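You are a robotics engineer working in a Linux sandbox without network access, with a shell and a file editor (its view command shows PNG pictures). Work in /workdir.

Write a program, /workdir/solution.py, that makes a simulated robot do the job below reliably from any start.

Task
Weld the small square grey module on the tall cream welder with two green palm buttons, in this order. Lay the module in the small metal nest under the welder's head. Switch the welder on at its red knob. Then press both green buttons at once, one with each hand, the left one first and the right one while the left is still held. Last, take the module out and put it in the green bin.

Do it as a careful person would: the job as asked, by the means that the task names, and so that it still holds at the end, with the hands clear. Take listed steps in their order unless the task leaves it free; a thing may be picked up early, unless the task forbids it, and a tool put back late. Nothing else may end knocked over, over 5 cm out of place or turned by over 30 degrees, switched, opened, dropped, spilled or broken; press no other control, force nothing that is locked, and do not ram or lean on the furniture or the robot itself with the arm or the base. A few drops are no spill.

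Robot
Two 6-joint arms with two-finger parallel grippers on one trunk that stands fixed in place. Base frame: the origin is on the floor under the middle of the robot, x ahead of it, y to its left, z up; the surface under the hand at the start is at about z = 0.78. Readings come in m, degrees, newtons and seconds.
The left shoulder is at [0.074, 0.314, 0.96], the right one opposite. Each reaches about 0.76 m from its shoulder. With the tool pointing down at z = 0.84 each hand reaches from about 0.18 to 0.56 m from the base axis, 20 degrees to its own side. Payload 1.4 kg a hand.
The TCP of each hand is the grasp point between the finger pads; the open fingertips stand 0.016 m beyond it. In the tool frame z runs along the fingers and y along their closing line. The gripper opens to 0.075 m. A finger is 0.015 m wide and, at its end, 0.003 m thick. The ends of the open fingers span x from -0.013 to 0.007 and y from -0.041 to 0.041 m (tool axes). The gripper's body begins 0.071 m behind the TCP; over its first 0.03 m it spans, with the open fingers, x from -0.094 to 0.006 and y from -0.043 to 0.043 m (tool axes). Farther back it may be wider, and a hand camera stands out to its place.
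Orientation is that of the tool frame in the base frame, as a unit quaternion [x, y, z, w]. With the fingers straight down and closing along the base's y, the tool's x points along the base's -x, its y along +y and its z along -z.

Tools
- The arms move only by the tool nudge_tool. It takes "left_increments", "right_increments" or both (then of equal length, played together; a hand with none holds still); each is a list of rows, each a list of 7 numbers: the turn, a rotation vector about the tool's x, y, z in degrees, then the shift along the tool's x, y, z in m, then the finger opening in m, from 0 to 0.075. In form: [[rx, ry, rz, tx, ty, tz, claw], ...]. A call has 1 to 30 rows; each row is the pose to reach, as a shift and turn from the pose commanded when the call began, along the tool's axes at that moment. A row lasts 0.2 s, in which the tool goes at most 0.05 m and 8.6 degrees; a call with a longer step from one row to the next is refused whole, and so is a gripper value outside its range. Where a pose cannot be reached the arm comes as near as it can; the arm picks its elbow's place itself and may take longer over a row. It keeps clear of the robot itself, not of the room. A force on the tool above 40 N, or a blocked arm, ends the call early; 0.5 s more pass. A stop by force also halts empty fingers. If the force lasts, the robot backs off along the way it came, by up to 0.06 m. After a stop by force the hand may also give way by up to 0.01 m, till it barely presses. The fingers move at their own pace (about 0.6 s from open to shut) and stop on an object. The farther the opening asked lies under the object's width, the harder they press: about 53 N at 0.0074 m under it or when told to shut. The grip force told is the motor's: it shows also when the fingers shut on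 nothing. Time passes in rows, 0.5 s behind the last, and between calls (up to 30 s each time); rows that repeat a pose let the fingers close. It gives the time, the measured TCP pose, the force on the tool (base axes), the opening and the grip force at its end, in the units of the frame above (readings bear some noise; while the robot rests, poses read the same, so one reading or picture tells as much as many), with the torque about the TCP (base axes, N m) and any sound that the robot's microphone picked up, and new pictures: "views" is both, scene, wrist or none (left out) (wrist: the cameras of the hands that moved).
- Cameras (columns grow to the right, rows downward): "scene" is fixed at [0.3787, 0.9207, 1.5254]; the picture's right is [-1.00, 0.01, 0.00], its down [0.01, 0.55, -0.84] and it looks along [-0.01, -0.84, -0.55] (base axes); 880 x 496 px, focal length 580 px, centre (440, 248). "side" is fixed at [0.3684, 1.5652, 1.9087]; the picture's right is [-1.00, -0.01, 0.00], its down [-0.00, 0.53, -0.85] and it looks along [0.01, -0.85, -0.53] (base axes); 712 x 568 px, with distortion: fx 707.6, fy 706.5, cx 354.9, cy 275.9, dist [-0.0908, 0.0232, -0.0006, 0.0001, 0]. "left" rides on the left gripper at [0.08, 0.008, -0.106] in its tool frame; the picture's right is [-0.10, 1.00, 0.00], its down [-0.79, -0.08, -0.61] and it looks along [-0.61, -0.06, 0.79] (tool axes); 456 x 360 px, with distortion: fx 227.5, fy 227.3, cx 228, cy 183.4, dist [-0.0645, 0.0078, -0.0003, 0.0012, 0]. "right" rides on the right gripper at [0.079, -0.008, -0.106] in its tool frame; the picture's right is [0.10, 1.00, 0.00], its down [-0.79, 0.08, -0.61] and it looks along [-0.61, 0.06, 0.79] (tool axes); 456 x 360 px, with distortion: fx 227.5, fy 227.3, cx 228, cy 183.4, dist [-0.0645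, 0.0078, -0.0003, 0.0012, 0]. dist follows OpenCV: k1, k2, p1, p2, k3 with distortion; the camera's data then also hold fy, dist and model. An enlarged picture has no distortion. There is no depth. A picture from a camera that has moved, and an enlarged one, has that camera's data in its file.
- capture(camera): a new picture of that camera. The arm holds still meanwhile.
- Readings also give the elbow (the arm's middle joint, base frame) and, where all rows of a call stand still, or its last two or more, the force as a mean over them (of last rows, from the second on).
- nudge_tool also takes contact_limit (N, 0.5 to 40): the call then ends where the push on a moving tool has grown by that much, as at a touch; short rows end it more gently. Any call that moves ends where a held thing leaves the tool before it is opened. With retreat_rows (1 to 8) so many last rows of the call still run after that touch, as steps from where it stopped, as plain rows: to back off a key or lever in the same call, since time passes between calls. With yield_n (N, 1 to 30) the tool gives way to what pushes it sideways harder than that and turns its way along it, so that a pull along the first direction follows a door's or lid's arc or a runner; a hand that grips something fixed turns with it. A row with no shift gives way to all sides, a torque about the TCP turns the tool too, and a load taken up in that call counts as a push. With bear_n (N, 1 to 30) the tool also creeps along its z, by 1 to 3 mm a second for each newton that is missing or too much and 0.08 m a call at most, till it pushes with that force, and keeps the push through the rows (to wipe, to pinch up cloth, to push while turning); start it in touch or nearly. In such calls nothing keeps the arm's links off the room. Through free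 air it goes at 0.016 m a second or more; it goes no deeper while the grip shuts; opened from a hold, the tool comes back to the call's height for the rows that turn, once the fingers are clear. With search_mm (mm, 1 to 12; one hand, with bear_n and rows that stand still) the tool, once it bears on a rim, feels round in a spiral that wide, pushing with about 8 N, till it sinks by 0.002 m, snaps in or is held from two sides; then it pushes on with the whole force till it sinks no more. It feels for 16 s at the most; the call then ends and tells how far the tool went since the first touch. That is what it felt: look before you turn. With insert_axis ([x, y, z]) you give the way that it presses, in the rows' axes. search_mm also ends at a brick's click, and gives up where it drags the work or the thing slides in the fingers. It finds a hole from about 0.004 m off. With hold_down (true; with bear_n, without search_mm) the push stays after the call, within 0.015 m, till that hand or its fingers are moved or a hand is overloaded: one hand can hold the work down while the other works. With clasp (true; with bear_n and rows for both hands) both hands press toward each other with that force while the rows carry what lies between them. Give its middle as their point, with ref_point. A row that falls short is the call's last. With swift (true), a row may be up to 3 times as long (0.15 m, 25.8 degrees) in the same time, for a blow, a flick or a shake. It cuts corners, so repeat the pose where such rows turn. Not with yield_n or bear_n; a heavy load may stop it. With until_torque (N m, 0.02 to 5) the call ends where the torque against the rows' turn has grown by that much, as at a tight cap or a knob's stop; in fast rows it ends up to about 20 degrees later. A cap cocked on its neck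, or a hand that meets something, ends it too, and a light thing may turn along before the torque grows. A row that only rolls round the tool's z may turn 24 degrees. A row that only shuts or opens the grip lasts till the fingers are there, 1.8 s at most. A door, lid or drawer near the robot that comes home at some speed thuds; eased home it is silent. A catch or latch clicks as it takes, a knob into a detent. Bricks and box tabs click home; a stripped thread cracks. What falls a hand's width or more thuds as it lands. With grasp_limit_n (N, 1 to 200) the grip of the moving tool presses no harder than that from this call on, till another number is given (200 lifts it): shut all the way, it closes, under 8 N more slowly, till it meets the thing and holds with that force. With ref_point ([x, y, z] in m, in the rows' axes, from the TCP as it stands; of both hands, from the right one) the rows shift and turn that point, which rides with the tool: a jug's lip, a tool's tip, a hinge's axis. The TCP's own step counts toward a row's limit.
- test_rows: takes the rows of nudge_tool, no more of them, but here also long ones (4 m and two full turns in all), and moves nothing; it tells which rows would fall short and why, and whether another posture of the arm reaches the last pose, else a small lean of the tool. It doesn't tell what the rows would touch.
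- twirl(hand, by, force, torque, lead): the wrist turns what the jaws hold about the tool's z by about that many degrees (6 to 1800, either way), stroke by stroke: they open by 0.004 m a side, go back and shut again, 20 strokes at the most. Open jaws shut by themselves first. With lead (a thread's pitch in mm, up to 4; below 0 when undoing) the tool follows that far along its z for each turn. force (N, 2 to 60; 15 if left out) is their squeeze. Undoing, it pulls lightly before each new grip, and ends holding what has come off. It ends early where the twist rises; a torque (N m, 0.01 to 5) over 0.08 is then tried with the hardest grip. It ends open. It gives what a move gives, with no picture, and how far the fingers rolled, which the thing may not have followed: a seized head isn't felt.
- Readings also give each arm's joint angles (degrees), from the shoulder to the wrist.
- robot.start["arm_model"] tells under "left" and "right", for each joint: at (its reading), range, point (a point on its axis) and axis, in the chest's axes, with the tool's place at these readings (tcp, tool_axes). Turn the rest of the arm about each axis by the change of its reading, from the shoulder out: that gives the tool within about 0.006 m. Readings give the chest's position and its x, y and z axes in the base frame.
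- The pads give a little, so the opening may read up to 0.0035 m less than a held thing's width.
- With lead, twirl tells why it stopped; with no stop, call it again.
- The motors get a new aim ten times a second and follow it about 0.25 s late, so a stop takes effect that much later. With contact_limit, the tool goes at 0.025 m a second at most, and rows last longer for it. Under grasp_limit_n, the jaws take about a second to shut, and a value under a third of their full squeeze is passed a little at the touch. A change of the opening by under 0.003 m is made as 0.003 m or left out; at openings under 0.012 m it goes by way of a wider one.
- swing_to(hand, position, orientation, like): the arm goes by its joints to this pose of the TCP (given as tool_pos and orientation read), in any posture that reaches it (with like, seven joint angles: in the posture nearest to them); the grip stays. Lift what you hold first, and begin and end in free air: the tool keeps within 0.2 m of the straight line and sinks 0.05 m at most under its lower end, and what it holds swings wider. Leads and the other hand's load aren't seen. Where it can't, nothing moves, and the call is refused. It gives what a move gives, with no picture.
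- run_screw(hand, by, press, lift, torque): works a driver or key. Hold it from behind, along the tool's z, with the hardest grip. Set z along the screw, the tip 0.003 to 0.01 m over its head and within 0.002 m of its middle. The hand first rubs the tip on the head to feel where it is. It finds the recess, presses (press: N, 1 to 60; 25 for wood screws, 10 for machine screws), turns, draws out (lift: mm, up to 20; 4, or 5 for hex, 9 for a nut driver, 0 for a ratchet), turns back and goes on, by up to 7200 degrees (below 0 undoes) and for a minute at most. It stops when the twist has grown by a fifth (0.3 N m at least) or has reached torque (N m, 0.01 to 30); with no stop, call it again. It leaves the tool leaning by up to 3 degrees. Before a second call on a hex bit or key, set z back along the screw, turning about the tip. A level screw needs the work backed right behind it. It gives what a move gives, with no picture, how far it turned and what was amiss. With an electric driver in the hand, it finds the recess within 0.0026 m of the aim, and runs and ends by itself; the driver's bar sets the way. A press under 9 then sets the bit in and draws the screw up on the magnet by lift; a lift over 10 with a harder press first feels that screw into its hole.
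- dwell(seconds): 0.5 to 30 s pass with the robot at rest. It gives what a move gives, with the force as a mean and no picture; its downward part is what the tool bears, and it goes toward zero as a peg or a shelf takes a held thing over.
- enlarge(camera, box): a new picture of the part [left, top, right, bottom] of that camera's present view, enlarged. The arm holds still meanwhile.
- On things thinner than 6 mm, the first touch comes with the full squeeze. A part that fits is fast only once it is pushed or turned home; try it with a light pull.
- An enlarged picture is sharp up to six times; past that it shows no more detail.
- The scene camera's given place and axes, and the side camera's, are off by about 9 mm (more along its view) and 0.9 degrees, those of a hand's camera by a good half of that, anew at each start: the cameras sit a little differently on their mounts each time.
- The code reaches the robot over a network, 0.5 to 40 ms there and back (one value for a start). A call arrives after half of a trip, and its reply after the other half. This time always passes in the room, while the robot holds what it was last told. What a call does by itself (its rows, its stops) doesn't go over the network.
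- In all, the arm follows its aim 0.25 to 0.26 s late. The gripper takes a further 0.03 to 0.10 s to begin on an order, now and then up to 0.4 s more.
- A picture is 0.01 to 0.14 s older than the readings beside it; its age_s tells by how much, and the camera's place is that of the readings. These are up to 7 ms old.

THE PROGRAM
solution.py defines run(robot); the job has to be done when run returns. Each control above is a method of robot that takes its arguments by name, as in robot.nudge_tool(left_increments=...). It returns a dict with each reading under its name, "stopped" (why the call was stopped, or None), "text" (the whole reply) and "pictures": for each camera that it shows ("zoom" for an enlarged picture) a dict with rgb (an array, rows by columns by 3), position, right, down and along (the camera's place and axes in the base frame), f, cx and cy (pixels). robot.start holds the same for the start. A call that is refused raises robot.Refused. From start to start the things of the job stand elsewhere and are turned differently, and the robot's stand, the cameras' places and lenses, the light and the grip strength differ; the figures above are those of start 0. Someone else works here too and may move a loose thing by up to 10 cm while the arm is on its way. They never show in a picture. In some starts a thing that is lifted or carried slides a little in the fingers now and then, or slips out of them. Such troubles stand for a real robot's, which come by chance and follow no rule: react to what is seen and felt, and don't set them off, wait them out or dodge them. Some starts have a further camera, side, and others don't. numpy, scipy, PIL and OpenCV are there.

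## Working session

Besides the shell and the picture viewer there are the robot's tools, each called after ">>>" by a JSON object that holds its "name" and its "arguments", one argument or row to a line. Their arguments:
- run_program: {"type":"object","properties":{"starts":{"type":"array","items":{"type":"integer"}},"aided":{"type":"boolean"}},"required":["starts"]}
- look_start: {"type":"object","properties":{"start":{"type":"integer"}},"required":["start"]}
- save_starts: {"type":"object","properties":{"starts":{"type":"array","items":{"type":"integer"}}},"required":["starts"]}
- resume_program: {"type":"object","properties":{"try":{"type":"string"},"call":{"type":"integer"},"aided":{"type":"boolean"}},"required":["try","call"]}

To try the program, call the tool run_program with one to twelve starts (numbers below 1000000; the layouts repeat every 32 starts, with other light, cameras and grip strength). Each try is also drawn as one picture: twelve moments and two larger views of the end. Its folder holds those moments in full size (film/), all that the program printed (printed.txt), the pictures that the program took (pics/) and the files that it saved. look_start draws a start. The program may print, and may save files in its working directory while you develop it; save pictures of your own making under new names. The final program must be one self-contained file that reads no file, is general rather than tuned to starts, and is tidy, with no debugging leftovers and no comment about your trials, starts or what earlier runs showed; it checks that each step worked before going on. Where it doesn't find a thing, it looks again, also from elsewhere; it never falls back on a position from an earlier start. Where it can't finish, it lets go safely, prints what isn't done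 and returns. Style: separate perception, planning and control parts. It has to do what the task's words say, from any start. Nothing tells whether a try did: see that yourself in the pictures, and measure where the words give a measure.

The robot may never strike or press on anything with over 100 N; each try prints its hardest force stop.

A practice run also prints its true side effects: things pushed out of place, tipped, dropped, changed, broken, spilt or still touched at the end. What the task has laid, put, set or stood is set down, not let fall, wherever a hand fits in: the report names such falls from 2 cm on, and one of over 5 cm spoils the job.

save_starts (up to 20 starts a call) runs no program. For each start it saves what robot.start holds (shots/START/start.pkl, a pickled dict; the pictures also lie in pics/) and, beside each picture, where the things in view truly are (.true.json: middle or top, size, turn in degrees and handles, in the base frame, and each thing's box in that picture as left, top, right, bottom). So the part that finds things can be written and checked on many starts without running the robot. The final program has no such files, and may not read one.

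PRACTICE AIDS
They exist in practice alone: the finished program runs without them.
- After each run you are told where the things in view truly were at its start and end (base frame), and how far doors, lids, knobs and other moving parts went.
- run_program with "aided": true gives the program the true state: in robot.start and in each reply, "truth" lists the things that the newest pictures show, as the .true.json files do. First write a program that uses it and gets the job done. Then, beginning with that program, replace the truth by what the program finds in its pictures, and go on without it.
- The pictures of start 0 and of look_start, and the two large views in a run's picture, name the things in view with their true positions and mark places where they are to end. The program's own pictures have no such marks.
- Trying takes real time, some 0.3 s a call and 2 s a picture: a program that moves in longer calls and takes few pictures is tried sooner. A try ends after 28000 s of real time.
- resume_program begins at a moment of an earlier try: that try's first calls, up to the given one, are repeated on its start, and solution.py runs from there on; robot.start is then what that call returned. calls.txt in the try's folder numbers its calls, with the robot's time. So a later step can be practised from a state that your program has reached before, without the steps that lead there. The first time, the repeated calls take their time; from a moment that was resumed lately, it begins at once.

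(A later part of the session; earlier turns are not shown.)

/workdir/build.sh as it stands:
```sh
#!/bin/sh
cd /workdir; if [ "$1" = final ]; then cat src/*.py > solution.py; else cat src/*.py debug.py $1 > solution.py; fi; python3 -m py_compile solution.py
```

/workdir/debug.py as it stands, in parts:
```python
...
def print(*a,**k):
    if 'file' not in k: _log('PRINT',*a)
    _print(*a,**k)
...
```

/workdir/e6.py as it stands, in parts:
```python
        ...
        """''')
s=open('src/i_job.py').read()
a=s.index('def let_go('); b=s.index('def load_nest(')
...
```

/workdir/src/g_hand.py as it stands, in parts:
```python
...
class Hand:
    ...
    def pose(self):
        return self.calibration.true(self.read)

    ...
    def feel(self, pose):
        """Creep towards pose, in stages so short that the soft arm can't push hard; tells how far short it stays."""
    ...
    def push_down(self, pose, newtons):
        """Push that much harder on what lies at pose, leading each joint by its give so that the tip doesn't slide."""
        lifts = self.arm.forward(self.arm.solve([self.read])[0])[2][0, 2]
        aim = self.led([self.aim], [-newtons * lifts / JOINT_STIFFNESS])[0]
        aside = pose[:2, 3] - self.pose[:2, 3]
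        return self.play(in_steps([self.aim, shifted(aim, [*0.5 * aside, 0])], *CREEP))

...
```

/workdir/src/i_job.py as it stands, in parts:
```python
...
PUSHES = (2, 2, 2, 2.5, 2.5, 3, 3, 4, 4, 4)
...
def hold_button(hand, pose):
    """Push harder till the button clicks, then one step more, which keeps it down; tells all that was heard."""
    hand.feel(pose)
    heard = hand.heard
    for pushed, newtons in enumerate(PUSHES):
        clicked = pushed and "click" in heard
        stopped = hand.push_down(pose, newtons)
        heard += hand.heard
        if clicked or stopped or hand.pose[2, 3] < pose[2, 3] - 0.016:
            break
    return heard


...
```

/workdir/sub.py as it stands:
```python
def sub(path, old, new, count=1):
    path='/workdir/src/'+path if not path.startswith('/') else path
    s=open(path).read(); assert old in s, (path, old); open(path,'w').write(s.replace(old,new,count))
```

>>> {"name": "run_program", "arguments": {
  "starts": [214,215,216,217,218,219,220,221,222,223]
}}

```text
start 214: the program ran to its end; ended at 306 s after 192 calls; force stops 0; side effects: none; picture: runs/054_start214/film.png
truly, at the start (base frame, m): switch module middle [0.627, 0.333, 0.79], turned 94.0 degrees; ultrasonic welder nest top [0.64, 0.05, 0.825], turned -90.0 degrees; ultrasonic welder power switch middle [0.589, 0.05, 1.07], turned to -0.0 degrees (shut 0.0, open 90.0); ultrasonic welder left palm button middle [0.59, 0.165, 0.822], slid to -0.0 (shut 0.0, open 0.004); ultrasonic welder right palm button middle [0.59, -0.065, 0.822], slid to -0.0 (shut 0.0, open 0.004); parts bin middle [0.594, -0.251, 0.81], turned -73.0 degrees; insulating tape middle [0.54, 0.452, 0.789], turned 0.0 degrees; ultrasonic welder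 tool middle [0.64, 0.05, 0.91], slid to -0.0 (shut 0.0, open 0.012); cross screwdriver middle [0.6, -0.68, 0.795], turned 15.0 degrees; ultrasonic welder ram middle [0.64, 0.05, 1.008], slid to -0.0 (shut 0.0, open 0.06)
truly, at the end (base frame, m): switch module middle [0.588, -0.233, 0.794], turned 123.0 degrees; ultrasonic welder nest top [0.64, 0.05, 0.825], turned -90.0 degrees; ultrasonic welder power switch middle [0.589, 0.05, 1.07], turned to 90.0 degrees (shut 0.0, open 90.0); ultrasonic welder left palm button middle [0.59, 0.165, 0.822], slid to -0.0 (shut 0.0, open 0.004); ultrasonic welder right palm button middle [0.59, -0.065, 0.822], slid to -0.0 (shut 0.0, open 0.004); parts bin middle [0.594, -0.251, 0.81], turned -73.0 degrees; insulating tape middle [0.54, 0.452, 0.789], turned 0.0 degrees
truly, parts that move: ultrasonic welder power switch turns from 0 (shut) to 90 (open) degrees: -0 at the start, -0 to 90 on the way, 90 at the end; ultrasonic welder left palm button slides from 0 (shut) to 4 (open) mm: -0 at the start, -0 to 4 on the way, -0 at the end; ultrasonic welder right palm button slides from 0 (shut) to 4 (open) mm: -0 at the start, -0 to 4 on the way, -0 at the end; ultrasonic welder tool slides from 0 (shut) to 12 (open) mm: -0 at the start, -0 to -0 on the way, -0 at the end; ultrasonic welder ram slides from 0 (shut) to 60 (open) mm: -0 at the start, -0 to -0 on the way, -0 at the end
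Done: lay the module in the nest.
Done: switch the welder on.
Done: press both green buttons.
Done: put the module in the green bin.

start 215: the program ran to its end; ended at 296 s after 179 calls; force stops 0; side effects: none; picture: runs/054_start215/film.png
truly, at the start (base frame, m): switch module middle [0.486, 0.348, 0.79], turned 179.0 degrees; ultrasonic welder nest top [0.64, 0.25, 0.825], turned -90.0 degrees; ultrasonic welder power switch middle [0.589, 0.25, 1.07], turned to -0.0 degrees (shut 0.0, open 90.0); ultrasonic welder left palm button middle [0.59, 0.365, 0.822], slid to -0.0 (shut 0.0, open 0.004); ultrasonic welder right palm button middle [0.59, 0.135, 0.822], slid to -0.0 (shut 0.0, open 0.004); parts bin middle [0.556, -0.278, 0.81], turned 28.0 degrees; insulating tape middle [0.54, 0.439, 0.789], turned 0.0 degrees; ultrasonic welder tool middle [0.64, 0.25, 0.91], slid to -0.0 (shut 0.0, open 0.012); ultrasonic welder ram middle [0.64, 0.25, 1.008], slid to -0.0 (shut 0.0, open 0.06); cross screwdriver middle [0.6, -0.48, 0.795], turned 15.0 degrees; screw station power switch middle [0.597, -0.535, 0.825], turned to -0.0 degrees (shut 0.0, open 90.0)
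truly, at the end (base frame, m): switch module middle [0.565, -0.274, 0.794], turned 133.0 degrees; ultrasonic welder nest top [0.64, 0.25, 0.825], turned -90.0 degrees; ultrasonic welder power switch middle [0.589, 0.25, 1.07], turned to 90.0 degrees (shut 0.0, open 90.0); ultrasonic welder left palm button middle [0.59, 0.365, 0.822], slid to -0.0 (shut 0.0, open 0.004); ultrasonic welder right palm button middle [0.59, 0.135, 0.822], slid to -0.0 (shut 0.0, open 0.004); parts bin middle [0.556, -0.278, 0.81], turned 28.0 degrees; insulating tape middle [0.54, 0.439, 0.789], turned 0.0 degrees; ultrasonic welder ram middle [0.64, 0.25, 1.008], slid to -0.0 (shut 0.0, open 0.06); cross screwdriver middle [0.6, -0.48, 0.795], turned 15.0 degrees; screw station power switch middle [0.597, -0.535, 0.825], turned to -0.0 degrees (shut 0.0, open 90.0); ultrasonic welder tool middle [0.64, 0.25, 0.91], slid to -0.0 (shut 0.0, open 0.012)
truly, parts that move: ultrasonic welder power switch turns from 0 (shut) to 90 (open) degrees: -0 at the start, -0 to 90 on the way, 90 at the end; ultrasonic welder left palm button slides from 0 (shut) to 4 (open) mm: -0 at the start, -0 to 4 on the way, -0 at the end; ultrasonic welder right palm button slides from 0 (shut) to 4 (open) mm: -0 at the start, -0 to 4 on the way, -0 at the end; ultrasonic welder tool slides from 0 (shut) to 12 (open) mm: -0 at the start, -0 to 6.8 on the way, -0 at the end; ultrasonic welder ram slides from 0 (shut) to 60 (open) mm: -0 at the start, -0 to 60 on the way, -0 at the end; screw station power switch turns from 0 (shut) to 90 (open) degrees: -0 at the start, -0 to -0 on the way, -0 at the end
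Done: lay the module in the nest.
Done: switch the welder on.
Done: press both green buttons.
Done: put the module in the green bin.

start 216: the program ran to its end; ended at 335 s after 206 calls; force stops 0; side effects: none; picture: runs/054_start216/film.png
truly, at the start (base frame, m): switch module middle [0.563, 0.25, 0.79], turned -71.0 degrees; ultrasonic welder nest top [0.64, 0.05, 0.825], turned -90.0 degrees; ultrasonic welder power switch middle [0.589, 0.05, 1.07], turned to -0.0 degrees (shut 0.0, open 90.0); ultrasonic welder left palm button middle [0.59, 0.165, 0.822], slid to -0.0 (shut 0.0, open 0.004); ultrasonic welder right palm button middle [0.59, -0.065, 0.822], slid to -0.0 (shut 0.0, open 0.004); parts bin middle [0.643, -0.219, 0.81], turned 25.0 degrees; insulating tape middle [0.54, 0.459, 0.789], turned 0.0 degrees; ultrasonic welder tool middle [0.64, 0.05, 0.91], slid to -0.0 (shut 0.0, open 0.012); ultrasonic welder ram middle [0.64, 0.05, 1.008], slid to -0.0 (shut 0.0, open 0.06); cross screwdriver middle [0.6, -0.68, 0.795], turned 15.0 degrees
truly, at the end (base frame, m): switch module middle [0.6, -0.24, 0.794], turned 25.0 degrees; ultrasonic welder nest top [0.64, 0.05, 0.825], turned -90.0 degrees; ultrasonic welder power switch middle [0.589, 0.05, 1.07], turned to 90.0 degrees (shut 0.0, open 90.0); ultrasonic welder left palm button middle [0.59, 0.165, 0.822], slid to -0.0 (shut 0.0, open 0.004); ultrasonic welder right palm button middle [0.59, -0.065, 0.822], slid to -0.0 (shut 0.0, open 0.004); parts bin middle [0.643, -0.219, 0.81], turned 25.0 degrees; insulating tape middle [0.54, 0.459, 0.789], turned 0.0 degrees
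truly, parts that move: ultrasonic welder power switch turns from 0 (shut) to 90 (open) degrees: -0 at the start, -0 to 90 on the way, 90 at the end; ultrasonic welder left palm button slides from 0 (shut) to 4 (open) mm: -0 at the start, -0 to 4 on the way, -0 at the end; ultrasonic welder right palm button slides from 0 (shut) to 4 (open) mm: -0 at the start, -0 to 3.9 on the way, -0 at the end; ultrasonic welder tool slides from 0 (shut) to 12 (open) mm: -0 at the start, -0 to -0 on the way, -0 at the end; ultrasonic welder ram slides from 0 (shut) to 60 (open) mm: -0 at the start, -0 to 10 on the way, -0 at the end
Done: lay the module in the nest.
Done: switch the welder on.
Done: press both green buttons.
Done: put the module in the green bin.

start 217: the program ran to its end; ended at 294 s after 181 calls; force stops 0; side effects: none; picture: runs/054_start217/film.png
truly, at the start (base frame, m): switch module middle [0.519, 0.292, 0.79], turned 123.0 degrees; ultrasonic welder nest top [0.64, 0.0, 0.825], turned -90.0 degrees; ultrasonic welder power switch middle [0.589, 0.0, 1.07], turned to -0.0 degrees (shut 0.0, open 90.0); ultrasonic welder left palm button middle [0.59, 0.115, 0.822], slid to -0.0 (shut 0.0, open 0.004); ultrasonic welder right palm button middle [0.59, -0.115, 0.822], slid to -0.0 (shut 0.0, open 0.004); parts bin middle [0.597, -0.281, 0.81], turned -146.0 degrees; insulating tape middle [0.605, 0.36, 0.789], turned 0.0 degrees; ultrasonic welder tool middle [0.64, 0.0, 0.91], slid to -0.0 (shut 0.0, open 0.012); ultrasonic welder ram middle [0.64, 0.0, 1.008], slid to -0.0 (shut 0.0, open 0.06)
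truly, at the end (base frame, m): switch module middle [0.587, -0.302, 0.794], turned 50.0 degrees; ultrasonic welder nest top [0.64, 0.0, 0.825], turned -90.0 degrees; ultrasonic welder power switch middle [0.589, 0.0, 1.07], turned to 90.0 degrees (shut 0.0, open 90.0); ultrasonic welder left palm button middle [0.59, 0.115, 0.822], slid to -0.0 (shut 0.0, open 0.004); ultrasonic welder right palm button middle [0.59, -0.115, 0.822], slid to -0.0 (shut 0.0, open 0.004); parts bin middle [0.597, -0.281, 0.81], turned -146.0 degrees; insulating tape middle [0.605, 0.36, 0.789], turned 0.0 degrees
truly, parts that move: ultrasonic welder power switch turns from 0 (shut) to 90 (open) degrees: -0 at the start, -0 to 90 on the way, 90 at the end; ultrasonic welder left palm button slides from 0 (shut) to 4 (open) mm: -0 at the start, -0 to 4 on the way, -0 at the end; ultrasonic welder right palm button slides from 0 (shut) to 4 (open) mm: -0 at the start, -0 to 4 on the way, -0 at the end; ultrasonic welder tool slides from 0 (shut) to 12 (open) mm: -0 at the start, -0 to 6.8 on the way, -0 at the end; ultrasonic welder ram slides from 0 (shut) to 60 (open) mm: -0 at the start, -0 to 60 on the way, -0 at the end
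Done: lay the module in the nest.
Done: switch the welder on.
Done: press both green buttons.
Done: put the module in the green bin.

start 218: the program ran to its end; ended at 364 s after 234 calls; force stops 0; side effects: none; picture: runs/054_start218/film.png
truly, at the start (base frame, m): switch module middle [0.533, 0.321, 0.79], turned 74.0 degrees; ultrasonic welder nest top [0.59, 0.05, 0.825], turned -90.0 degrees; ultrasonic welder power switch middle [0.539, 0.05, 1.07], turned to -0.0 degrees (shut 0.0, open 90.0); ultrasonic welder left palm button middle [0.54, 0.165, 0.822], slid to -0.0 (shut 0.0, open 0.004); ultrasonic welder right palm button middle [0.54, -0.065, 0.822], slid to -0.0 (shut 0.0, open 0.004); parts bin middle [0.577, -0.37, 0.81], turned -159.0 degrees; insulating tape middle [0.576, 0.41, 0.789], turned 0.0 degrees; ultrasonic welder tool middle [0.59, 0.05, 0.91], slid to -0.0 (shut 0.0, open 0.012); cross screwdriver middle [0.55, -0.68, 0.795], turned 15.0 degrees; ultrasonic welder ram middle [0.59, 0.05, 1.008], slid to -0.0 (shut 0.0, open 0.06)
truly, at the end (base frame, m): switch module middle [0.57, -0.374, 0.794], turned -40.0 degrees; ultrasonic welder nest top [0.59, 0.05, 0.825], turned -90.0 degrees; ultrasonic welder power switch middle [0.539, 0.05, 1.07], turned to 90.0 degrees (shut 0.0, open 90.0); ultrasonic welder left palm button middle [0.54, 0.165, 0.822], slid to -0.0 (shut 0.0, open 0.004); ultrasonic welder right palm button middle [0.54, -0.065, 0.822], slid to -0.0 (shut 0.0, open 0.004); parts bin middle [0.577, -0.37, 0.81], turned -159.0 degrees; insulating tape middle [0.576, 0.41, 0.789], turned 0.0 degrees; cross screwdriver middle [0.55, -0.68, 0.795], turned 15.0 degrees
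truly, parts that move: ultrasonic welder power switch turns from 0 (shut) to 90 (open) degrees: -0 at the start, -0 to 90 on the way, 90 at the end; ultrasonic welder left palm button slides from 0 (shut) to 4 (open) mm: -0 at the start, -0 to 4 on the way, -0 at the end; ultrasonic welder right palm button slides from 0 (shut) to 4 (open) mm: -0 at the start, -0 to 4 on the way, -0 at the end; ultrasonic welder tool slides from 0 (shut) to 12 (open) mm: -0 at the start, -0 to -0 on the way, -0 at the end; ultrasonic welder ram slides from 0 (shut) to 60 (open) mm: -0 at the start, -0 to -0 on the way, -0 at the end; screw station power switch turns from 0 (shut) to 90 (open) degrees: -0 at the start, -0 to -0 on the way, -0 at the end
Done: lay the module in the nest.
Done: switch the welder on.
Done: press both green buttons.
Trying again: the module isn't where it was.
Done: put the module in the green bin.

start 219: the program ran to its end; ended at 290 s after 179 calls; force stops 0; side effects: none; picture: runs/054_start219/film.png
truly, at the start (base frame, m): switch module middle [0.526, 0.054, 0.79], turned -6.0 degrees; ultrasonic welder nest top [0.69, 0.0, 0.825], turned -90.0 degrees; ultrasonic welder power switch middle [0.639, 0.0, 1.07], turned to -0.0 degrees (shut 0.0, open 90.0); ultrasonic welder left palm button middle [0.64, 0.115, 0.822], slid to -0.0 (shut 0.0, open 0.004); ultrasonic welder right palm button middle [0.64, -0.115, 0.822], slid to -0.0 (shut 0.0, open 0.004); parts bin middle [0.613, -0.473, 0.81], turned 98.0 degrees; insulating tape middle [0.59, 0.242, 0.789], turned 0.0 degrees; ultrasonic welder tool middle [0.69, 0.0, 0.91], slid to -0.0 (shut 0.0, open 0.012); ultrasonic welder ram middle [0.69, 0.0, 1.008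], slid to -0.0 (shut 0.0, open 0.06)
truly, at the end (base frame, m): switch module middle [0.602, -0.464, 0.794], turned 7.0 degrees; ultrasonic welder nest top [0.69, 0.0, 0.825], turned -90.0 degrees; ultrasonic welder power switch middle [0.639, 0.0, 1.07], turned to 90.0 degrees (shut 0.0, open 90.0); ultrasonic welder left palm button middle [0.64, 0.115, 0.822], slid to -0.0 (shut 0.0, open 0.004); ultrasonic welder right palm button middle [0.64, -0.115, 0.822], slid to -0.0 (shut 0.0, open 0.004); parts bin middle [0.613, -0.473, 0.81], turned 98.0 degrees; insulating tape middle [0.59, 0.242, 0.789], turned 0.0 degrees
truly, parts that move: ultrasonic welder power switch turns from 0 (shut) to 90 (open) degrees: -0 at the start, -0 to 90 on the way, 90 at the end; ultrasonic welder left palm button slides from 0 (shut) to 4 (open) mm: -0 at the start, -0 to 4 on the way, -0 at the end; ultrasonic welder right palm button slides from 0 (shut) to 4 (open) mm: -0 at the start, -0 to 4 on the way, -0 at the end; ultrasonic welder tool slides from 0 (shut) to 12 (open) mm: -0 at the start, -0 to 6.8 on the way, -0 at the end; ultrasonic welder ram slides from 0 (shut) to 60 (open) mm: -0 at the start, -0 to 60 on the way, -0 at the end; screw station power switch turns from 0 (shut) to 90 (open) degrees: -0 at the start, -0 to -0 on the way, -0 at the end
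Done: lay the module in the nest.
Done: switch the welder on.
Done: press both green buttons.
Done: put the module in the green bin.

start 220: the program ran to its end; ended at 278 s after 173 calls; force stops 0; side effects: none; picture: runs/054_start220/film.png
truly, at the start (base frame, m): switch module middle [0.479, 0.106, 0.79], turned 39.0 degrees; ultrasonic welder nest top [0.64, 0.05, 0.825], turned -90.0 degrees; ultrasonic welder power switch middle [0.589, 0.05, 1.07], turned to -0.0 degrees (shut 0.0, open 90.0); ultrasonic welder left palm button middle [0.59, 0.165, 0.822], slid to -0.0 (shut 0.0, open 0.004); ultrasonic welder right palm button middle [0.59, -0.065, 0.822], slid to -0.0 (shut 0.0, open 0.004); parts bin middle [0.585, -0.473, 0.81], turned 28.0 degrees; insulating tape middle [0.54, 0.307, 0.789], turned 0.0 degrees; ultrasonic welder tool middle [0.64, 0.05, 0.91], slid to -0.0 (shut 0.0, open 0.012); ultrasonic welder ram middle [0.64, 0.05, 1.008], slid to -0.0 (shut 0.0, open 0.06); cross screwdriver middle [0.6, -0.68, 0.795], turned 15.0 degrees
truly, at the end (base frame, m): switch module middle [0.591, -0.488, 0.794], turned -46.0 degrees; ultrasonic welder nest top [0.64, 0.05, 0.825], turned -90.0 degrees; ultrasonic welder power switch middle [0.589, 0.05, 1.07], turned to 90.0 degrees (shut 0.0, open 90.0); ultrasonic welder left palm button middle [0.59, 0.165, 0.822], slid to -0.0 (shut 0.0, open 0.004); ultrasonic welder right palm button middle [0.59, -0.065, 0.822], slid to -0.0 (shut 0.0, open 0.004); parts bin middle [0.585, -0.473, 0.81], turned 28.0 degrees; insulating tape middle [0.54, 0.307, 0.789], turned 0.0 degrees
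truly, parts that move: ultrasonic welder power switch turns from 0 (shut) to 90 (open) degrees: -0 at the start, -0 to 90 on the way, 90 at the end; ultrasonic welder left palm button slides from 0 (shut) to 4 (open) mm: -0 at the start, -0 to 4 on the way, -0 at the end; ultrasonic welder right palm button slides from 0 (shut) to 4 (open) mm: -0 at the start, -0 to 4 on the way, -0 at the end; ultrasonic welder tool slides from 0 (shut) to 12 (open) mm: -0 at the start, -0 to 6.8 on the way, -0 at the end; ultrasonic welder ram slides from 0 (shut) to 60 (open) mm: -0 at the start, -0 to 60 on the way, -0 at the end; screw station power switch turns from 0 (shut) to 90 (open) degrees: -0 at the start, -0 to -0 on the way, -0 at the end
Done: lay the module in the nest.
Done: switch the welder on.
Done: press both green buttons.
Done: put the module in the green bin.

start 221: the program ran to its end; ended at 346 s after 222 calls; force stops 0; side effects: none; picture: runs/054_start221/film.png
truly, at the start (base frame, m): switch module middle [0.638, 0.244, 0.79], turned -31.0 degrees; ultrasonic welder nest top [0.69, 0.05, 0.825], turned -90.0 degrees; ultrasonic welder power switch middle [0.639, 0.05, 1.07], turned to -0.0 degrees (shut 0.0, open 90.0); ultrasonic welder left palm button middle [0.64, 0.165, 0.822], slid to -0.0 (shut 0.0, open 0.004); ultrasonic welder right palm button middle [0.64, -0.065, 0.822], slid to -0.0 (shut 0.0, open 0.004); parts bin middle [0.655, -0.267, 0.81], turned -75.0 degrees; insulating tape middle [0.72, 0.41, 0.789], turned 0.0 degrees; ultrasonic welder tool middle [0.69, 0.05, 0.91], slid to -0.0 (shut 0.0, open 0.012); ultrasonic welder ram middle [0.69, 0.05, 1.008], slid to -0.0 (shut 0.0, open 0.06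)
truly, at the end (base frame, m): switch module middle [0.65, -0.252, 0.794], turned 15.0 degrees; ultrasonic welder nest top [0.69, 0.05, 0.825], turned -90.0 degrees; ultrasonic welder power switch middle [0.639, 0.05, 1.07], turned to 90.0 degrees (shut 0.0, open 90.0); ultrasonic welder left palm button middle [0.64, 0.165, 0.822], slid to -0.0 (shut 0.0, open 0.004); ultrasonic welder right palm button middle [0.64, -0.065, 0.822], slid to 0.0 (shut 0.0, open 0.004); parts bin middle [0.655, -0.267, 0.81], turned -75.0 degrees
truly, parts that move: ultrasonic welder power switch turns from 0 (shut) to 90 (open) degrees: -0 at the start, -0 to 90 on the way, 90 at the end; ultrasonic welder left palm button slides from 0 (shut) to 4 (open) mm: -0 at the start, -0 to 4 on the way, -0 at the end; ultrasonic welder right palm button slides from 0 (shut) to 4 (open) mm: -0 at the start, -0 to 3 on the way, 0 at the end; ultrasonic welder tool slides from 0 (shut) to 12 (open) mm: -0 at the start, -0 to -0 on the way, -0 at the end; ultrasonic welder ram slides from 0 (shut) to 60 (open) mm: -0 at the start, -0 to -0 on the way, -0 at the end
Done: lay the module in the nest.
Done: switch the welder on.
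Done: press both green buttons.
Done: put the module in the green bin.

start 222: the program ran to its end; ended at 345 s after 224 calls; force stops 0; side effects: none; picture: runs/054_start222/film.png
truly, at the start (base frame, m): switch module middle [0.634, 0.369, 0.79], turned -82.0 degrees; ultrasonic welder nest top [0.69, 0.05, 0.825], turned -90.0 degrees; ultrasonic welder power switch middle [0.639, 0.05, 1.07], turned to -0.0 degrees (shut 0.0, open 90.0); ultrasonic welder left palm button middle [0.64, 0.165, 0.822], slid to -0.0 (shut 0.0, open 0.004); ultrasonic welder right palm button middle [0.64, -0.065, 0.822], slid to -0.0 (shut 0.0, open 0.004); parts bin middle [0.663, -0.263, 0.81], turned 143.0 degrees
truly, at the end (base frame, m): switch module middle [0.672, -0.254, 0.794], turned -52.0 degrees; ultrasonic welder nest top [0.69, 0.05, 0.825], turned -90.0 degrees; ultrasonic welder power switch middle [0.639, 0.05, 1.07], turned to 89.9 degrees (shut 0.0, open 90.0); ultrasonic welder left palm button middle [0.64, 0.165, 0.822], slid to -0.0 (shut 0.0, open 0.004); ultrasonic welder right palm button middle [0.64, -0.065, 0.822], slid to -0.0 (shut 0.0, open 0.004); parts bin middle [0.663, -0.263, 0.81], turned 143.0 degrees
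truly, parts that move: ultrasonic welder power switch turns from 0 (shut) to 90 (open) degrees: -0 at the start, -0 to 90 on the way, 89.9 at the end; ultrasonic welder left palm button slides from 0 (shut) to 4 (open) mm: -0 at the start, -0 to 4 on the way, -0 at the end; ultrasonic welder right palm button slides from 0 (shut) to 4 (open) mm: -0 at the start, -0 to 4 on the way, -0 at the end; ultrasonic welder tool slides from 0 (shut) to 12 (open) mm: -0 at the start, -0 to 6.8 on the way, -0 at the end; ultrasonic welder ram slides from 0 (shut) to 60 (open) mm: -0 at the start, -0 to 60 on the way, -0 at the end
Done: lay the module in the nest.
Done: switch the welder on.
Done: press both green buttons.
Done: put the module in the green bin.

start 223: the program ran to its end; ended at 303 s after 194 calls; force stops 0; side effects: none; picture: runs/054_start223/film.png
truly, at the start (base frame, m): switch module middle [0.535, 0.379, 0.79], turned -112.0 degrees; ultrasonic welder nest top [0.59, 0.1, 0.825], turned -90.0 degrees; ultrasonic welder power switch middle [0.539, 0.1, 1.07], turned to -0.0 degrees (shut 0.0, open 90.0); ultrasonic welder left palm button middle [0.54, 0.215, 0.822], slid to -0.0 (shut 0.0, open 0.004); ultrasonic welder right palm button middle [0.54, -0.015, 0.822], slid to -0.0 (shut 0.0, open 0.004); parts bin middle [0.533, -0.238, 0.81], turned 179.0 degrees; insulating tape middle [0.596, 0.46, 0.789], turned 0.0 degrees; cross screwdriver middle [0.55, -0.63, 0.795], turned 15.0 degrees; screw station power switch middle [0.547, -0.685, 0.825], turned to -0.0 degrees (shut 0.0, open 90.0); ultrasonic welder tool middle [0.59, 0.1, 0.91], slid to -0.0 (shut 0.0, open 0.012)
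truly, at the end (base frame, m): switch module middle [0.488, -0.238, 0.794], turned -91.0 degrees; ultrasonic welder nest top [0.59, 0.1, 0.825], turned -90.0 degrees; ultrasonic welder power switch middle [0.539, 0.1, 1.07], turned to 90.0 degrees (shut 0.0, open 90.0); ultrasonic welder left palm button middle [0.54, 0.215, 0.822], slid to -0.0 (shut 0.0, open 0.004); ultrasonic welder right palm button middle [0.54, -0.015, 0.822], slid to -0.0 (shut 0.0, open 0.004); parts bin middle [0.533, -0.238, 0.81], turned 179.0 degrees; insulating tape middle [0.596, 0.46, 0.789], turned 0.0 degrees; cross screwdriver middle [0.55, -0.63, 0.795], turned 15.0 degrees; screw station power switch middle [0.547, -0.685, 0.825], turned to -0.0 degrees (shut 0.0, open 90.0); ultrasonic welder ram middle [0.59, 0.1, 1.008], slid to -0.0 (shut 0.0, open 0.06); ultrasonic welder tool middle [0.59, 0.1, 0.91], slid to -0.0 (shut 0.0, open 0.012)
truly, parts that move: ultrasonic welder power switch turns from 0 (shut) to 90 (open) degrees: -0 at the start, -0 to 90 on the way, 90 at the end; ultrasonic welder left palm button slides from 0 (shut) to 4 (open) mm: -0 at the start, -0 to 4 on the way, -0 at the end; ultrasonic welder right palm button slides from 0 (shut) to 4 (open) mm: -0 at the start, -0 to 4 on the way, -0 at the end; screw station power switch turns from 0 (shut) to 90 (open) degrees: -0 at the start, -0 to -0 on the way, -0 at the end; ultrasonic welder tool slides from 0 (shut) to 12 (open) mm: -0 at the start, -0 to 6.8 on the way, -0 at the end; ultrasonic welder ram slides from 0 (shut) to 60 (open) mm: -0 at the start, -0 to 60 on the way, -0 at the end
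Trying again: the module isn't where it was.
Done: lay the module in the nest.
Done: switch the welder on.
Done: press both green buttons.
Done: put the module in the green bin.
```

View /workdir/runs/054_start221/film.png

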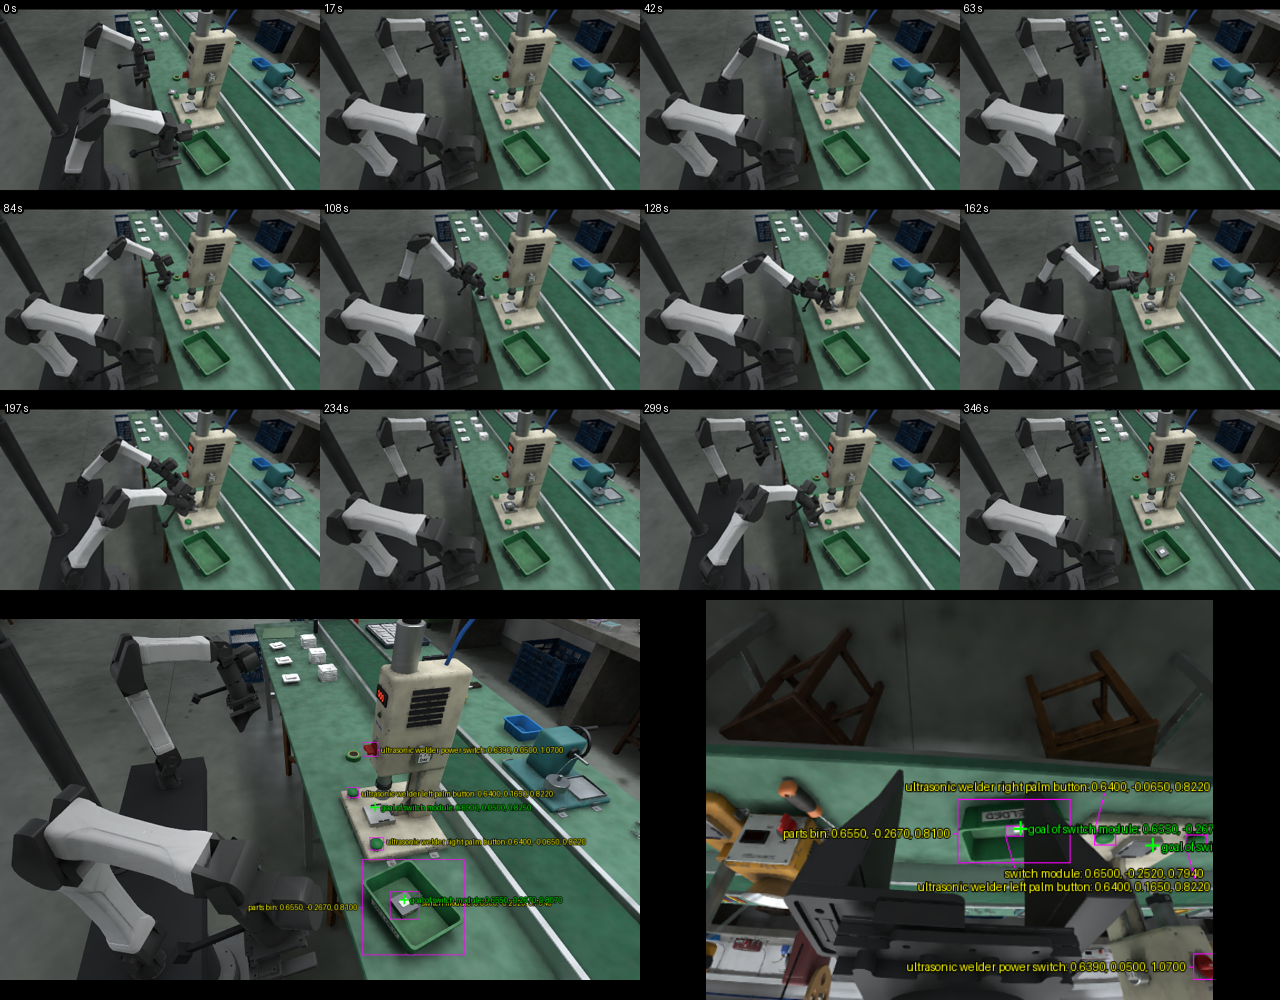

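```bash
cd /workdir; awk '$1>=105 && $1<=165' runs/054_start221/calls.txt | paste - - - | cut -c1-150; ls runs/054_start221/pics | tr '\n' ' ' | cut -c1-1500
```

```text
105 135.2 s nudge_tool	106 138.5 s nudge_tool	107 140.3 s nudge_tool
108 143.1 s nudge_tool	109 144.1 s dwell	110 144.1 s capture
111 144.2 s enlarge	112 146.2 s nudge_tool	113 149.8 s nudge_tool
114 150.8 s dwell	115 150.8 s capture	116 150.9 s enlarge
117 152.6 s nudge_tool	118 153.3 s nudge_tool	119 155.7 s nudge_tool
120 157.6 s nudge_tool	121 161.9 s nudge_tool	122 163.2 s nudge_tool
123 167.6 s nudge_tool	124 168.3 s nudge_tool	125 169.3 s dwell
126 169.4 s capture	127 169.4 s enlarge	128 174.4 s nudge_tool
129 175.7 s nudge_tool	130 179.6 s nudge_tool	131 180.6 s dwell
132 180.6 s capture	133 180.6 s enlarge	134 185.3 s nudge_tool
135 186.8 s nudge_tool	136 191.1 s nudge_tool	137 192.1 s dwell
138 192.1 s capture	139 192.1 s enlarge	140 197.0 s nudge_tool
141 198.6 s nudge_tool	142 200.1 s nudge_tool	143 201.8 s nudge_tool
144 203.6 s nudge_tool	145 205.3 s nudge_tool	146 206.6 s nudge_tool
147 208.6 s nudge_tool	148 210.5 s nudge_tool	149 212.5 s dwell
150 214.6 s nudge_tool	151 216.0 s nudge_tool	152 217.5 s nudge_tool
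153 219.8 s nudge_tool	154 221.2 s nudge_tool	155 222.7 s nudge_tool
156 226.3 s nudge_tool	157 228.8 s nudge_tool	158 229.8 s dwell
159 229.8 s capture	160 233.7 s nudge_tool	161 237.4 s nudge_tool
162 238.5 s dwell	163 238.5 s capture	164 238.5 s enlarge
165 248.3 s nudge_tool		
000_left.json 000_left.png 000_right.json 000_right.png 000_scene.json 000_scene.png 000_side.json 000_side.png 007_left.json 007_left.png 008_zoom.json 008_zoom.png 012_left.json 012_left.png 014_left.json 014_left.png 015_zoom.json 015_zoom.png 020_right.json 020_right.png 021_zoom.json 021_zoom.png 025_right.json 025_right.png 027_right.json 027_right.png 028_zoom.json 028_zoom.png 033_left.json 033_left.png 037_left.json 037_left.png 041_left.json 041_left.png 042_zoom.json 042_zoom.png 045_left.json 045_left.png 046_zoom.json 046_zoom.png 050_left.json 050_left.png 055_right.json 055_right.png 060_left.json 060_left.png 061_zoom.json 061_zoom.png 066_left.json 066_left.png 067_zoom.json 067_zoom.png 094_left.json 094_left.png 095_zoom.json 095_zoom.png 099_left.json 099_left.png 100_zoom.json 100_zoom.png 103_left.json 103_left.png 104_zoom.json 104_zoom.png 114_left.json 114_left.png 115_zoom.json 115_zoom.png 132_left.json 132_left.png 133_zoom.json 133_zoom.png 138_left.json 138_left.png 139_zoom.json 139_zoom.png 150_left.json 150_left.png 151_zoom.json 151_zoom.png 157_left.json 157_left.png 158_zoom.json 158_zoom.png 164_right.json 164_right.png 165_zoom.json 165_zoom.png 188_right.json 188_right.png 193_left.json 193_left.png 194_zoom.json 194_zoom.png 198_left.json 198_left.png 199_zoom.json 199_zoom.png 221_left.json 221_left.png 222_zoom.json 222_zoom.png 227_right.json 227_right.png 228_zoom.json 228_zoom.png 238_right.json 238_right.png 256_right.json 256_rig
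```

```bash
cd /workdir; cat > solution.py <<'E'
def run(robot):
    def show(r):
        T=r.get('truth') or []
        print(round(r.get('t',-1),2),[l for l in r.get('text','').splitlines() if l.startswith('heard')],
              {t['name'][18:]:round(t['now'],4) for t in T if t['name'].startswith('ultra') and 'now' in t})
    show(robot.start)
    for _ in range(3):
        show(robot.capture(camera='scene')); show(robot.capture(camera='side')); show(robot.dwell(seconds=0.5))
E
```

```text
(no output)
```

>>> {"name": "resume_program", "arguments": {
  "try": "054_start221",
  "call": 147,
  "aided": true
}}

```text
start 221: the program ran to its end; ended at 212 s after 9 calls; force stops 0; side effects: welder left button is still touched; welder right button is still touched; picture: runs/055_start221/film.png
truly, at the start (base frame, m): switch module middle [0.638, 0.244, 0.79], turned -31.0 degrees; ultrasonic welder nest top [0.69, 0.05, 0.825], turned -90.0 degrees; ultrasonic welder power switch middle [0.639, 0.05, 1.07], turned to -0.0 degrees (shut 0.0, open 90.0); ultrasonic welder left palm button middle [0.64, 0.165, 0.822], slid to -0.0 (shut 0.0, open 0.004); ultrasonic welder right palm button middle [0.64, -0.065, 0.822], slid to -0.0 (shut 0.0, open 0.004); parts bin middle [0.655, -0.267, 0.81], turned -75.0 degrees; insulating tape middle [0.72, 0.41, 0.789], turned 0.0 degrees; ultrasonic welder tool middle [0.69, 0.05, 0.91], slid to -0.0 (shut 0.0, open 0.012); ultrasonic welder ram middle [0.69, 0.05, 1.008], slid to -0.0 (shut 0.0, open 0.06)
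truly, at the end (base frame, m): switch module middle [0.688, 0.05, 0.835], turned 0.0 degrees; ultrasonic welder nest top [0.69, 0.05, 0.825], turned -90.0 degrees; ultrasonic welder power switch middle [0.639, 0.05, 1.07], turned to 90.0 degrees (shut 0.0, open 90.0); ultrasonic welder left palm button middle [0.64, 0.165, 0.818], slid to 0.004 (shut 0.0, open 0.004); ultrasonic welder right palm button middle [0.64, -0.065, 0.82], slid to 0.0025 (shut 0.0, open 0.004); parts bin middle [0.655, -0.267, 0.81], turned -75.0 degrees; ultrasonic welder tool middle [0.69, 0.05, 0.91], slid to -0.0 (shut 0.0, open 0.012); ultrasonic welder ram middle [0.69, 0.05, 1.008], slid to -0.0 (shut 0.0, open 0.06); insulating tape middle [0.72, 0.41, 0.789], turned 0.0 degrees
truly, parts that move: ultrasonic welder power switch turns from 0 (shut) to 90 (open) degrees: -0 at the start, -0 to 90 on the way, 90 at the end; ultrasonic welder left palm button slides from 0 (shut) to 4 (open) mm: -0 at the start, -0 to 4 on the way, 4 at the end; ultrasonic welder right palm button slides from 0 (shut) to 4 (open) mm: -0 at the start, -0 to 2.5 on the way, 2.5 at the end; ultrasonic welder tool slides from 0 (shut) to 12 (open) mm: -0 at the start, -0 to -0 on the way, -0 at the end; ultrasonic welder ram slides from 0 (shut) to 60 (open) mm: -0 at the start, -0 to -0 on the way, -0 at the end
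208.6 ['heard: click, thud'] {'power switch': 90.0, 'left palm button': 0.004, 'right palm button': 0.0025, 'tool': -0.0, 'ram': -0.0}
-1 [] {'power switch': 90.0, 'left palm button': 0.004, 'right palm button': 0.0025, 'tool': -0.0, 'ram': -0.0}
-1 [] {'power switch': 90.0, 'left palm button': 0.004, 'right palm button': 0.0025, 'tool': -0.0, 'ram': -0.0}
209.6 [] {'power switch': 90.0, 'left palm button': 0.004, 'right palm button': 0.0025, 'tool': -0.0, 'ram': -0.0}
-1 [] {'power switch': 90.0, 'left palm button': 0.004, 'right palm button': 0.0025, 'tool': -0.0, 'ram': -0.0}
-1 [] {'power switch': 90.0, 'left palm button': 0.004, 'right palm button': 0.0025, 'tool': -0.0, 'ram': -0.0}
210.7 [] {'power switch': 90.0, 'left palm button': 0.004, 'right palm button': 0.0025, 'tool': -0.0, 'ram': -0.0}
-1 [] {'power switch': 90.0, 'left palm button': 0.004, 'right palm button': 0.0025, 'tool': -0.0, 'ram': -0.0}
-1 [] {'power switch': 90.0, 'left palm button': 0.004, 'right palm button': 0.0025, 'tool': -0.0, 'ram': -0.0}
211.8 [] {'power switch': 90.0, 'left palm button': 0.004, 'right palm button': 0.0025, 'tool': -0.0, 'ram': -0.0}
```

>>> {"name": "resume_program", "arguments": {
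  "try": "054_start221",
  "call": 148,
  "aided": true
}}

```text
start 221: the program ran to its end; ended at 214 s after 9 calls; force stops 0; side effects: welder left button is still touched; welder right button is still touched; picture: runs/056_start221/film.png
truly, at the start (base frame, m): switch module middle [0.638, 0.244, 0.79], turned -31.0 degrees; ultrasonic welder nest top [0.69, 0.05, 0.825], turned -90.0 degrees; ultrasonic welder power switch middle [0.639, 0.05, 1.07], turned to -0.0 degrees (shut 0.0, open 90.0); ultrasonic welder left palm button middle [0.64, 0.165, 0.822], slid to -0.0 (shut 0.0, open 0.004); ultrasonic welder right palm button middle [0.64, -0.065, 0.822], slid to -0.0 (shut 0.0, open 0.004); parts bin middle [0.655, -0.267, 0.81], turned -75.0 degrees; insulating tape middle [0.72, 0.41, 0.789], turned 0.0 degrees; ultrasonic welder tool middle [0.69, 0.05, 0.91], slid to -0.0 (shut 0.0, open 0.012); ultrasonic welder ram middle [0.69, 0.05, 1.008], slid to -0.0 (shut 0.0, open 0.06)
truly, at the end (base frame, m): switch module middle [0.688, 0.05, 0.835], turned 0.0 degrees; ultrasonic welder nest top [0.69, 0.05, 0.825], turned -90.0 degrees; ultrasonic welder power switch middle [0.639, 0.05, 1.07], turned to 90.0 degrees (shut 0.0, open 90.0); ultrasonic welder left palm button middle [0.64, 0.165, 0.818], slid to 0.004 (shut 0.0, open 0.004); ultrasonic welder right palm button middle [0.64, -0.065, 0.819], slid to 0.0031 (shut 0.0, open 0.004); parts bin middle [0.655, -0.267, 0.81], turned -75.0 degrees; ultrasonic welder tool middle [0.69, 0.05, 0.91], slid to -0.0 (shut 0.0, open 0.012); ultrasonic welder ram middle [0.69, 0.05, 1.008], slid to -0.0 (shut 0.0, open 0.06); insulating tape middle [0.72,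 0.41, 0.789], turned 0.0 degrees
truly, parts that move: ultrasonic welder power switch turns from 0 (shut) to 90 (open) degrees: -0 at the start, -0 to 90 on the way, 90 at the end; ultrasonic welder left palm button slides from 0 (shut) to 4 (open) mm: -0 at the start, -0 to 4 on the way, 4 at the end; ultrasonic welder right palm button slides from 0 (shut) to 4 (open) mm: -0 at the start, -0 to 3.1 on the way, 3.1 at the end; ultrasonic welder tool slides from 0 (shut) to 12 (open) mm: -0 at the start, -0 to -0 on the way, -0 at the end; ultrasonic welder ram slides from 0 (shut) to 60 (open) mm: -0 at the start, -0 to -0 on the way, -0 at the end
210.5 [] {'power switch': 90.0, 'left palm button': 0.004, 'right palm button': 0.0029, 'tool': -0.0, 'ram': -0.0}
-1 [] {'power switch': 90.0, 'left palm button': 0.004, 'right palm button': 0.0029, 'tool': -0.0, 'ram': -0.0}
-1 [] {'power switch': 90.0, 'left palm button': 0.004, 'right palm button': 0.0029, 'tool': -0.0, 'ram': -0.0}
211.6 [] {'power switch': 90.0, 'left palm button': 0.004, 'right palm button': 0.0029, 'tool': -0.0, 'ram': -0.0}
-1 [] {'power switch': 90.0, 'left palm button': 0.004, 'right palm button': 0.0029, 'tool': -0.0, 'ram': -0.0}
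-1 [] {'power switch': 90.0, 'left palm button': 0.004, 'right palm button': 0.0029, 'tool': -0.0, 'ram': -0.0}
212.6 [] {'power switch': 90.0, 'left palm button': 0.004, 'right palm button': 0.003, 'tool': -0.0, 'ram': -0.0}
-1 [] {'power switch': 90.0, 'left palm button': 0.004, 'right palm button': 0.003, 'tool': -0.0, 'ram': -0.0}
-1 [] {'power switch': 90.0, 'left palm button': 0.004, 'right palm button': 0.003, 'tool': -0.0, 'ram': -0.0}
213.7 [] {'power switch': 90.0, 'left palm button': 0.004, 'right palm button': 0.0031, 'tool': -0.0, 'ram': -0.0}
```

```bash
cd /workdir; cp solution.py tmp/probe.py; cp old/final_052.py solution.py; cmp solution.py runs/054_start221/solution.py && echo restored
```

```text
restored
```

```bash
cd /workdir; python3 - <<'E'
from sub import sub
sub('i_job.py','''    """Push harder till the button clicks, then one step more, which keeps it down; tells all that was heard."""
    hand.feel(pose)
    heard = hand.heard
    for pushed, newtons in enumerate(PUSHES):
        clicked = pushed and "click" in heard
        stopped = hand.push_down(pose, newtons)
        heard += hand.heard
        if clicked or stopped or hand.pose[2, 3] < pose[2, 3] - 0.016:
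''','''    """Push harder till the button clicks, then two steps more, which keep it well down; tells all that was heard."""
    hand.feel(pose)
    heard, since_click = hand.heard, 0
    for newtons in PUSHES:
        since_click += "click" in heard
        stopped = hand.push_down(pose, newtons)
        heard += hand.heard
        if since_click == 2 or stopped or hand.pose[2, 3] < pose[2, 3] - 0.016:
''')
E
./build.sh
```

```text
(no output)
```

>>> {"name": "run_program", "arguments": {
  "starts": [221,216],
  "aided": true
}}

```text
start 221: the program ran to its end; ended at 349 s after 237 calls; force stops 0; side effects: none; picture: runs/057_start221/film.png
truly, at the start (base frame, m): switch module middle [0.638, 0.244, 0.79], turned -31.0 degrees; ultrasonic welder nest top [0.69, 0.05, 0.825], turned -90.0 degrees; ultrasonic welder power switch middle [0.639, 0.05, 1.07], turned to -0.0 degrees (shut 0.0, open 90.0); ultrasonic welder left palm button middle [0.64, 0.165, 0.822], slid to -0.0 (shut 0.0, open 0.004); ultrasonic welder right palm button middle [0.64, -0.065, 0.822], slid to -0.0 (shut 0.0, open 0.004); parts bin middle [0.655, -0.267, 0.81], turned -75.0 degrees; insulating tape middle [0.72, 0.41, 0.789], turned 0.0 degrees; ultrasonic welder tool middle [0.69, 0.05, 0.91], slid to -0.0 (shut 0.0, open 0.012); ultrasonic welder ram middle [0.69, 0.05, 1.008], slid to -0.0 (shut 0.0, open 0.06)
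truly, at the end (base frame, m): switch module middle [0.654, -0.263, 0.794], turned 15.0 degrees; ultrasonic welder nest top [0.69, 0.05, 0.825], turned -90.0 degrees; ultrasonic welder power switch middle [0.639, 0.05, 1.07], turned to 90.0 degrees (shut 0.0, open 90.0); ultrasonic welder left palm button middle [0.64, 0.165, 0.822], slid to -0.0 (shut 0.0, open 0.004); ultrasonic welder right palm button middle [0.64, -0.065, 0.822], slid to -0.0 (shut 0.0, open 0.004); parts bin middle [0.655, -0.267, 0.81], turned -75.0 degrees
truly, parts that move: ultrasonic welder power switch turns from 0 (shut) to 90 (open) degrees: -0 at the start, -0 to 90 on the way, 90 at the end; ultrasonic welder left palm button slides from 0 (shut) to 4 (open) mm: -0 at the start, -0 to 4 on the way, -0 at the end; ultrasonic welder right palm button slides from 0 (shut) to 4 (open) mm: -0 at the start, -0 to 4 on the way, -0 at the end; ultrasonic welder tool slides from 0 (shut) to 12 (open) mm: -0 at the start, -0 to 6.8 on the way, -0 at the end; ultrasonic welder ram slides from 0 (shut) to 60 (open) mm: -0 at the start, -0 to 60 on the way, -0 at the end
Done: lay the module in the nest.
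Done: switch the welder on.
Done: press both green buttons.
Trying again: the module isn't where it was.
Done: put the module in the green bin.

start 216: the program ran to its end; ended at 342 s after 230 calls; force stops 0; side effects: none; picture: runs/057_start216/film.png
truly, at the start (base frame, m): switch module middle [0.563, 0.25, 0.79], turned -71.0 degrees; ultrasonic welder nest top [0.64, 0.05, 0.825], turned -90.0 degrees; ultrasonic welder power switch middle [0.589, 0.05, 1.07], turned to -0.0 degrees (shut 0.0, open 90.0); ultrasonic welder left palm button middle [0.59, 0.165, 0.822], slid to -0.0 (shut 0.0, open 0.004); ultrasonic welder right palm button middle [0.59, -0.065, 0.822], slid to -0.0 (shut 0.0, open 0.004); parts bin middle [0.643, -0.219, 0.81], turned 25.0 degrees; insulating tape middle [0.54, 0.459, 0.789], turned 0.0 degrees; ultrasonic welder tool middle [0.64, 0.05, 0.91], slid to -0.0 (shut 0.0, open 0.012); ultrasonic welder ram middle [0.64, 0.05, 1.008], slid to -0.0 (shut 0.0, open 0.06); cross screwdriver middle [0.6, -0.68, 0.795], turned 15.0 degrees
truly, at the end (base frame, m): switch module middle [0.6, -0.24, 0.794], turned 25.0 degrees; ultrasonic welder nest top [0.64, 0.05, 0.825], turned -90.0 degrees; ultrasonic welder power switch middle [0.589, 0.05, 1.07], turned to 90.0 degrees (shut 0.0, open 90.0); ultrasonic welder left palm button middle [0.59, 0.165, 0.822], slid to -0.0 (shut 0.0, open 0.004); ultrasonic welder right palm button middle [0.59, -0.065, 0.822], slid to -0.0 (shut 0.0, open 0.004); parts bin middle [0.643, -0.219, 0.81], turned 25.0 degrees; insulating tape middle [0.54, 0.459, 0.789], turned 0.0 degrees
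truly, parts that move: ultrasonic welder power switch turns from 0 (shut) to 90 (open) degrees: -0 at the start, -0 to 90 on the way, 90 at the end; ultrasonic welder left palm button slides from 0 (shut) to 4 (open) mm: -0 at the start, -0 to 4 on the way, -0 at the end; ultrasonic welder right palm button slides from 0 (shut) to 4 (open) mm: -0 at the start, -0 to 4 on the way, -0 at the end; ultrasonic welder tool slides from 0 (shut) to 12 (open) mm: -0 at the start, -0 to 6.8 on the way, -0 at the end; ultrasonic welder ram slides from 0 (shut) to 60 (open) mm: -0 at the start, -0 to 60 on the way, -0 at the end
Done: lay the module in the nest.
Done: switch the welder on.
Done: press both green buttons.
Done: put the module in the green bin.
```

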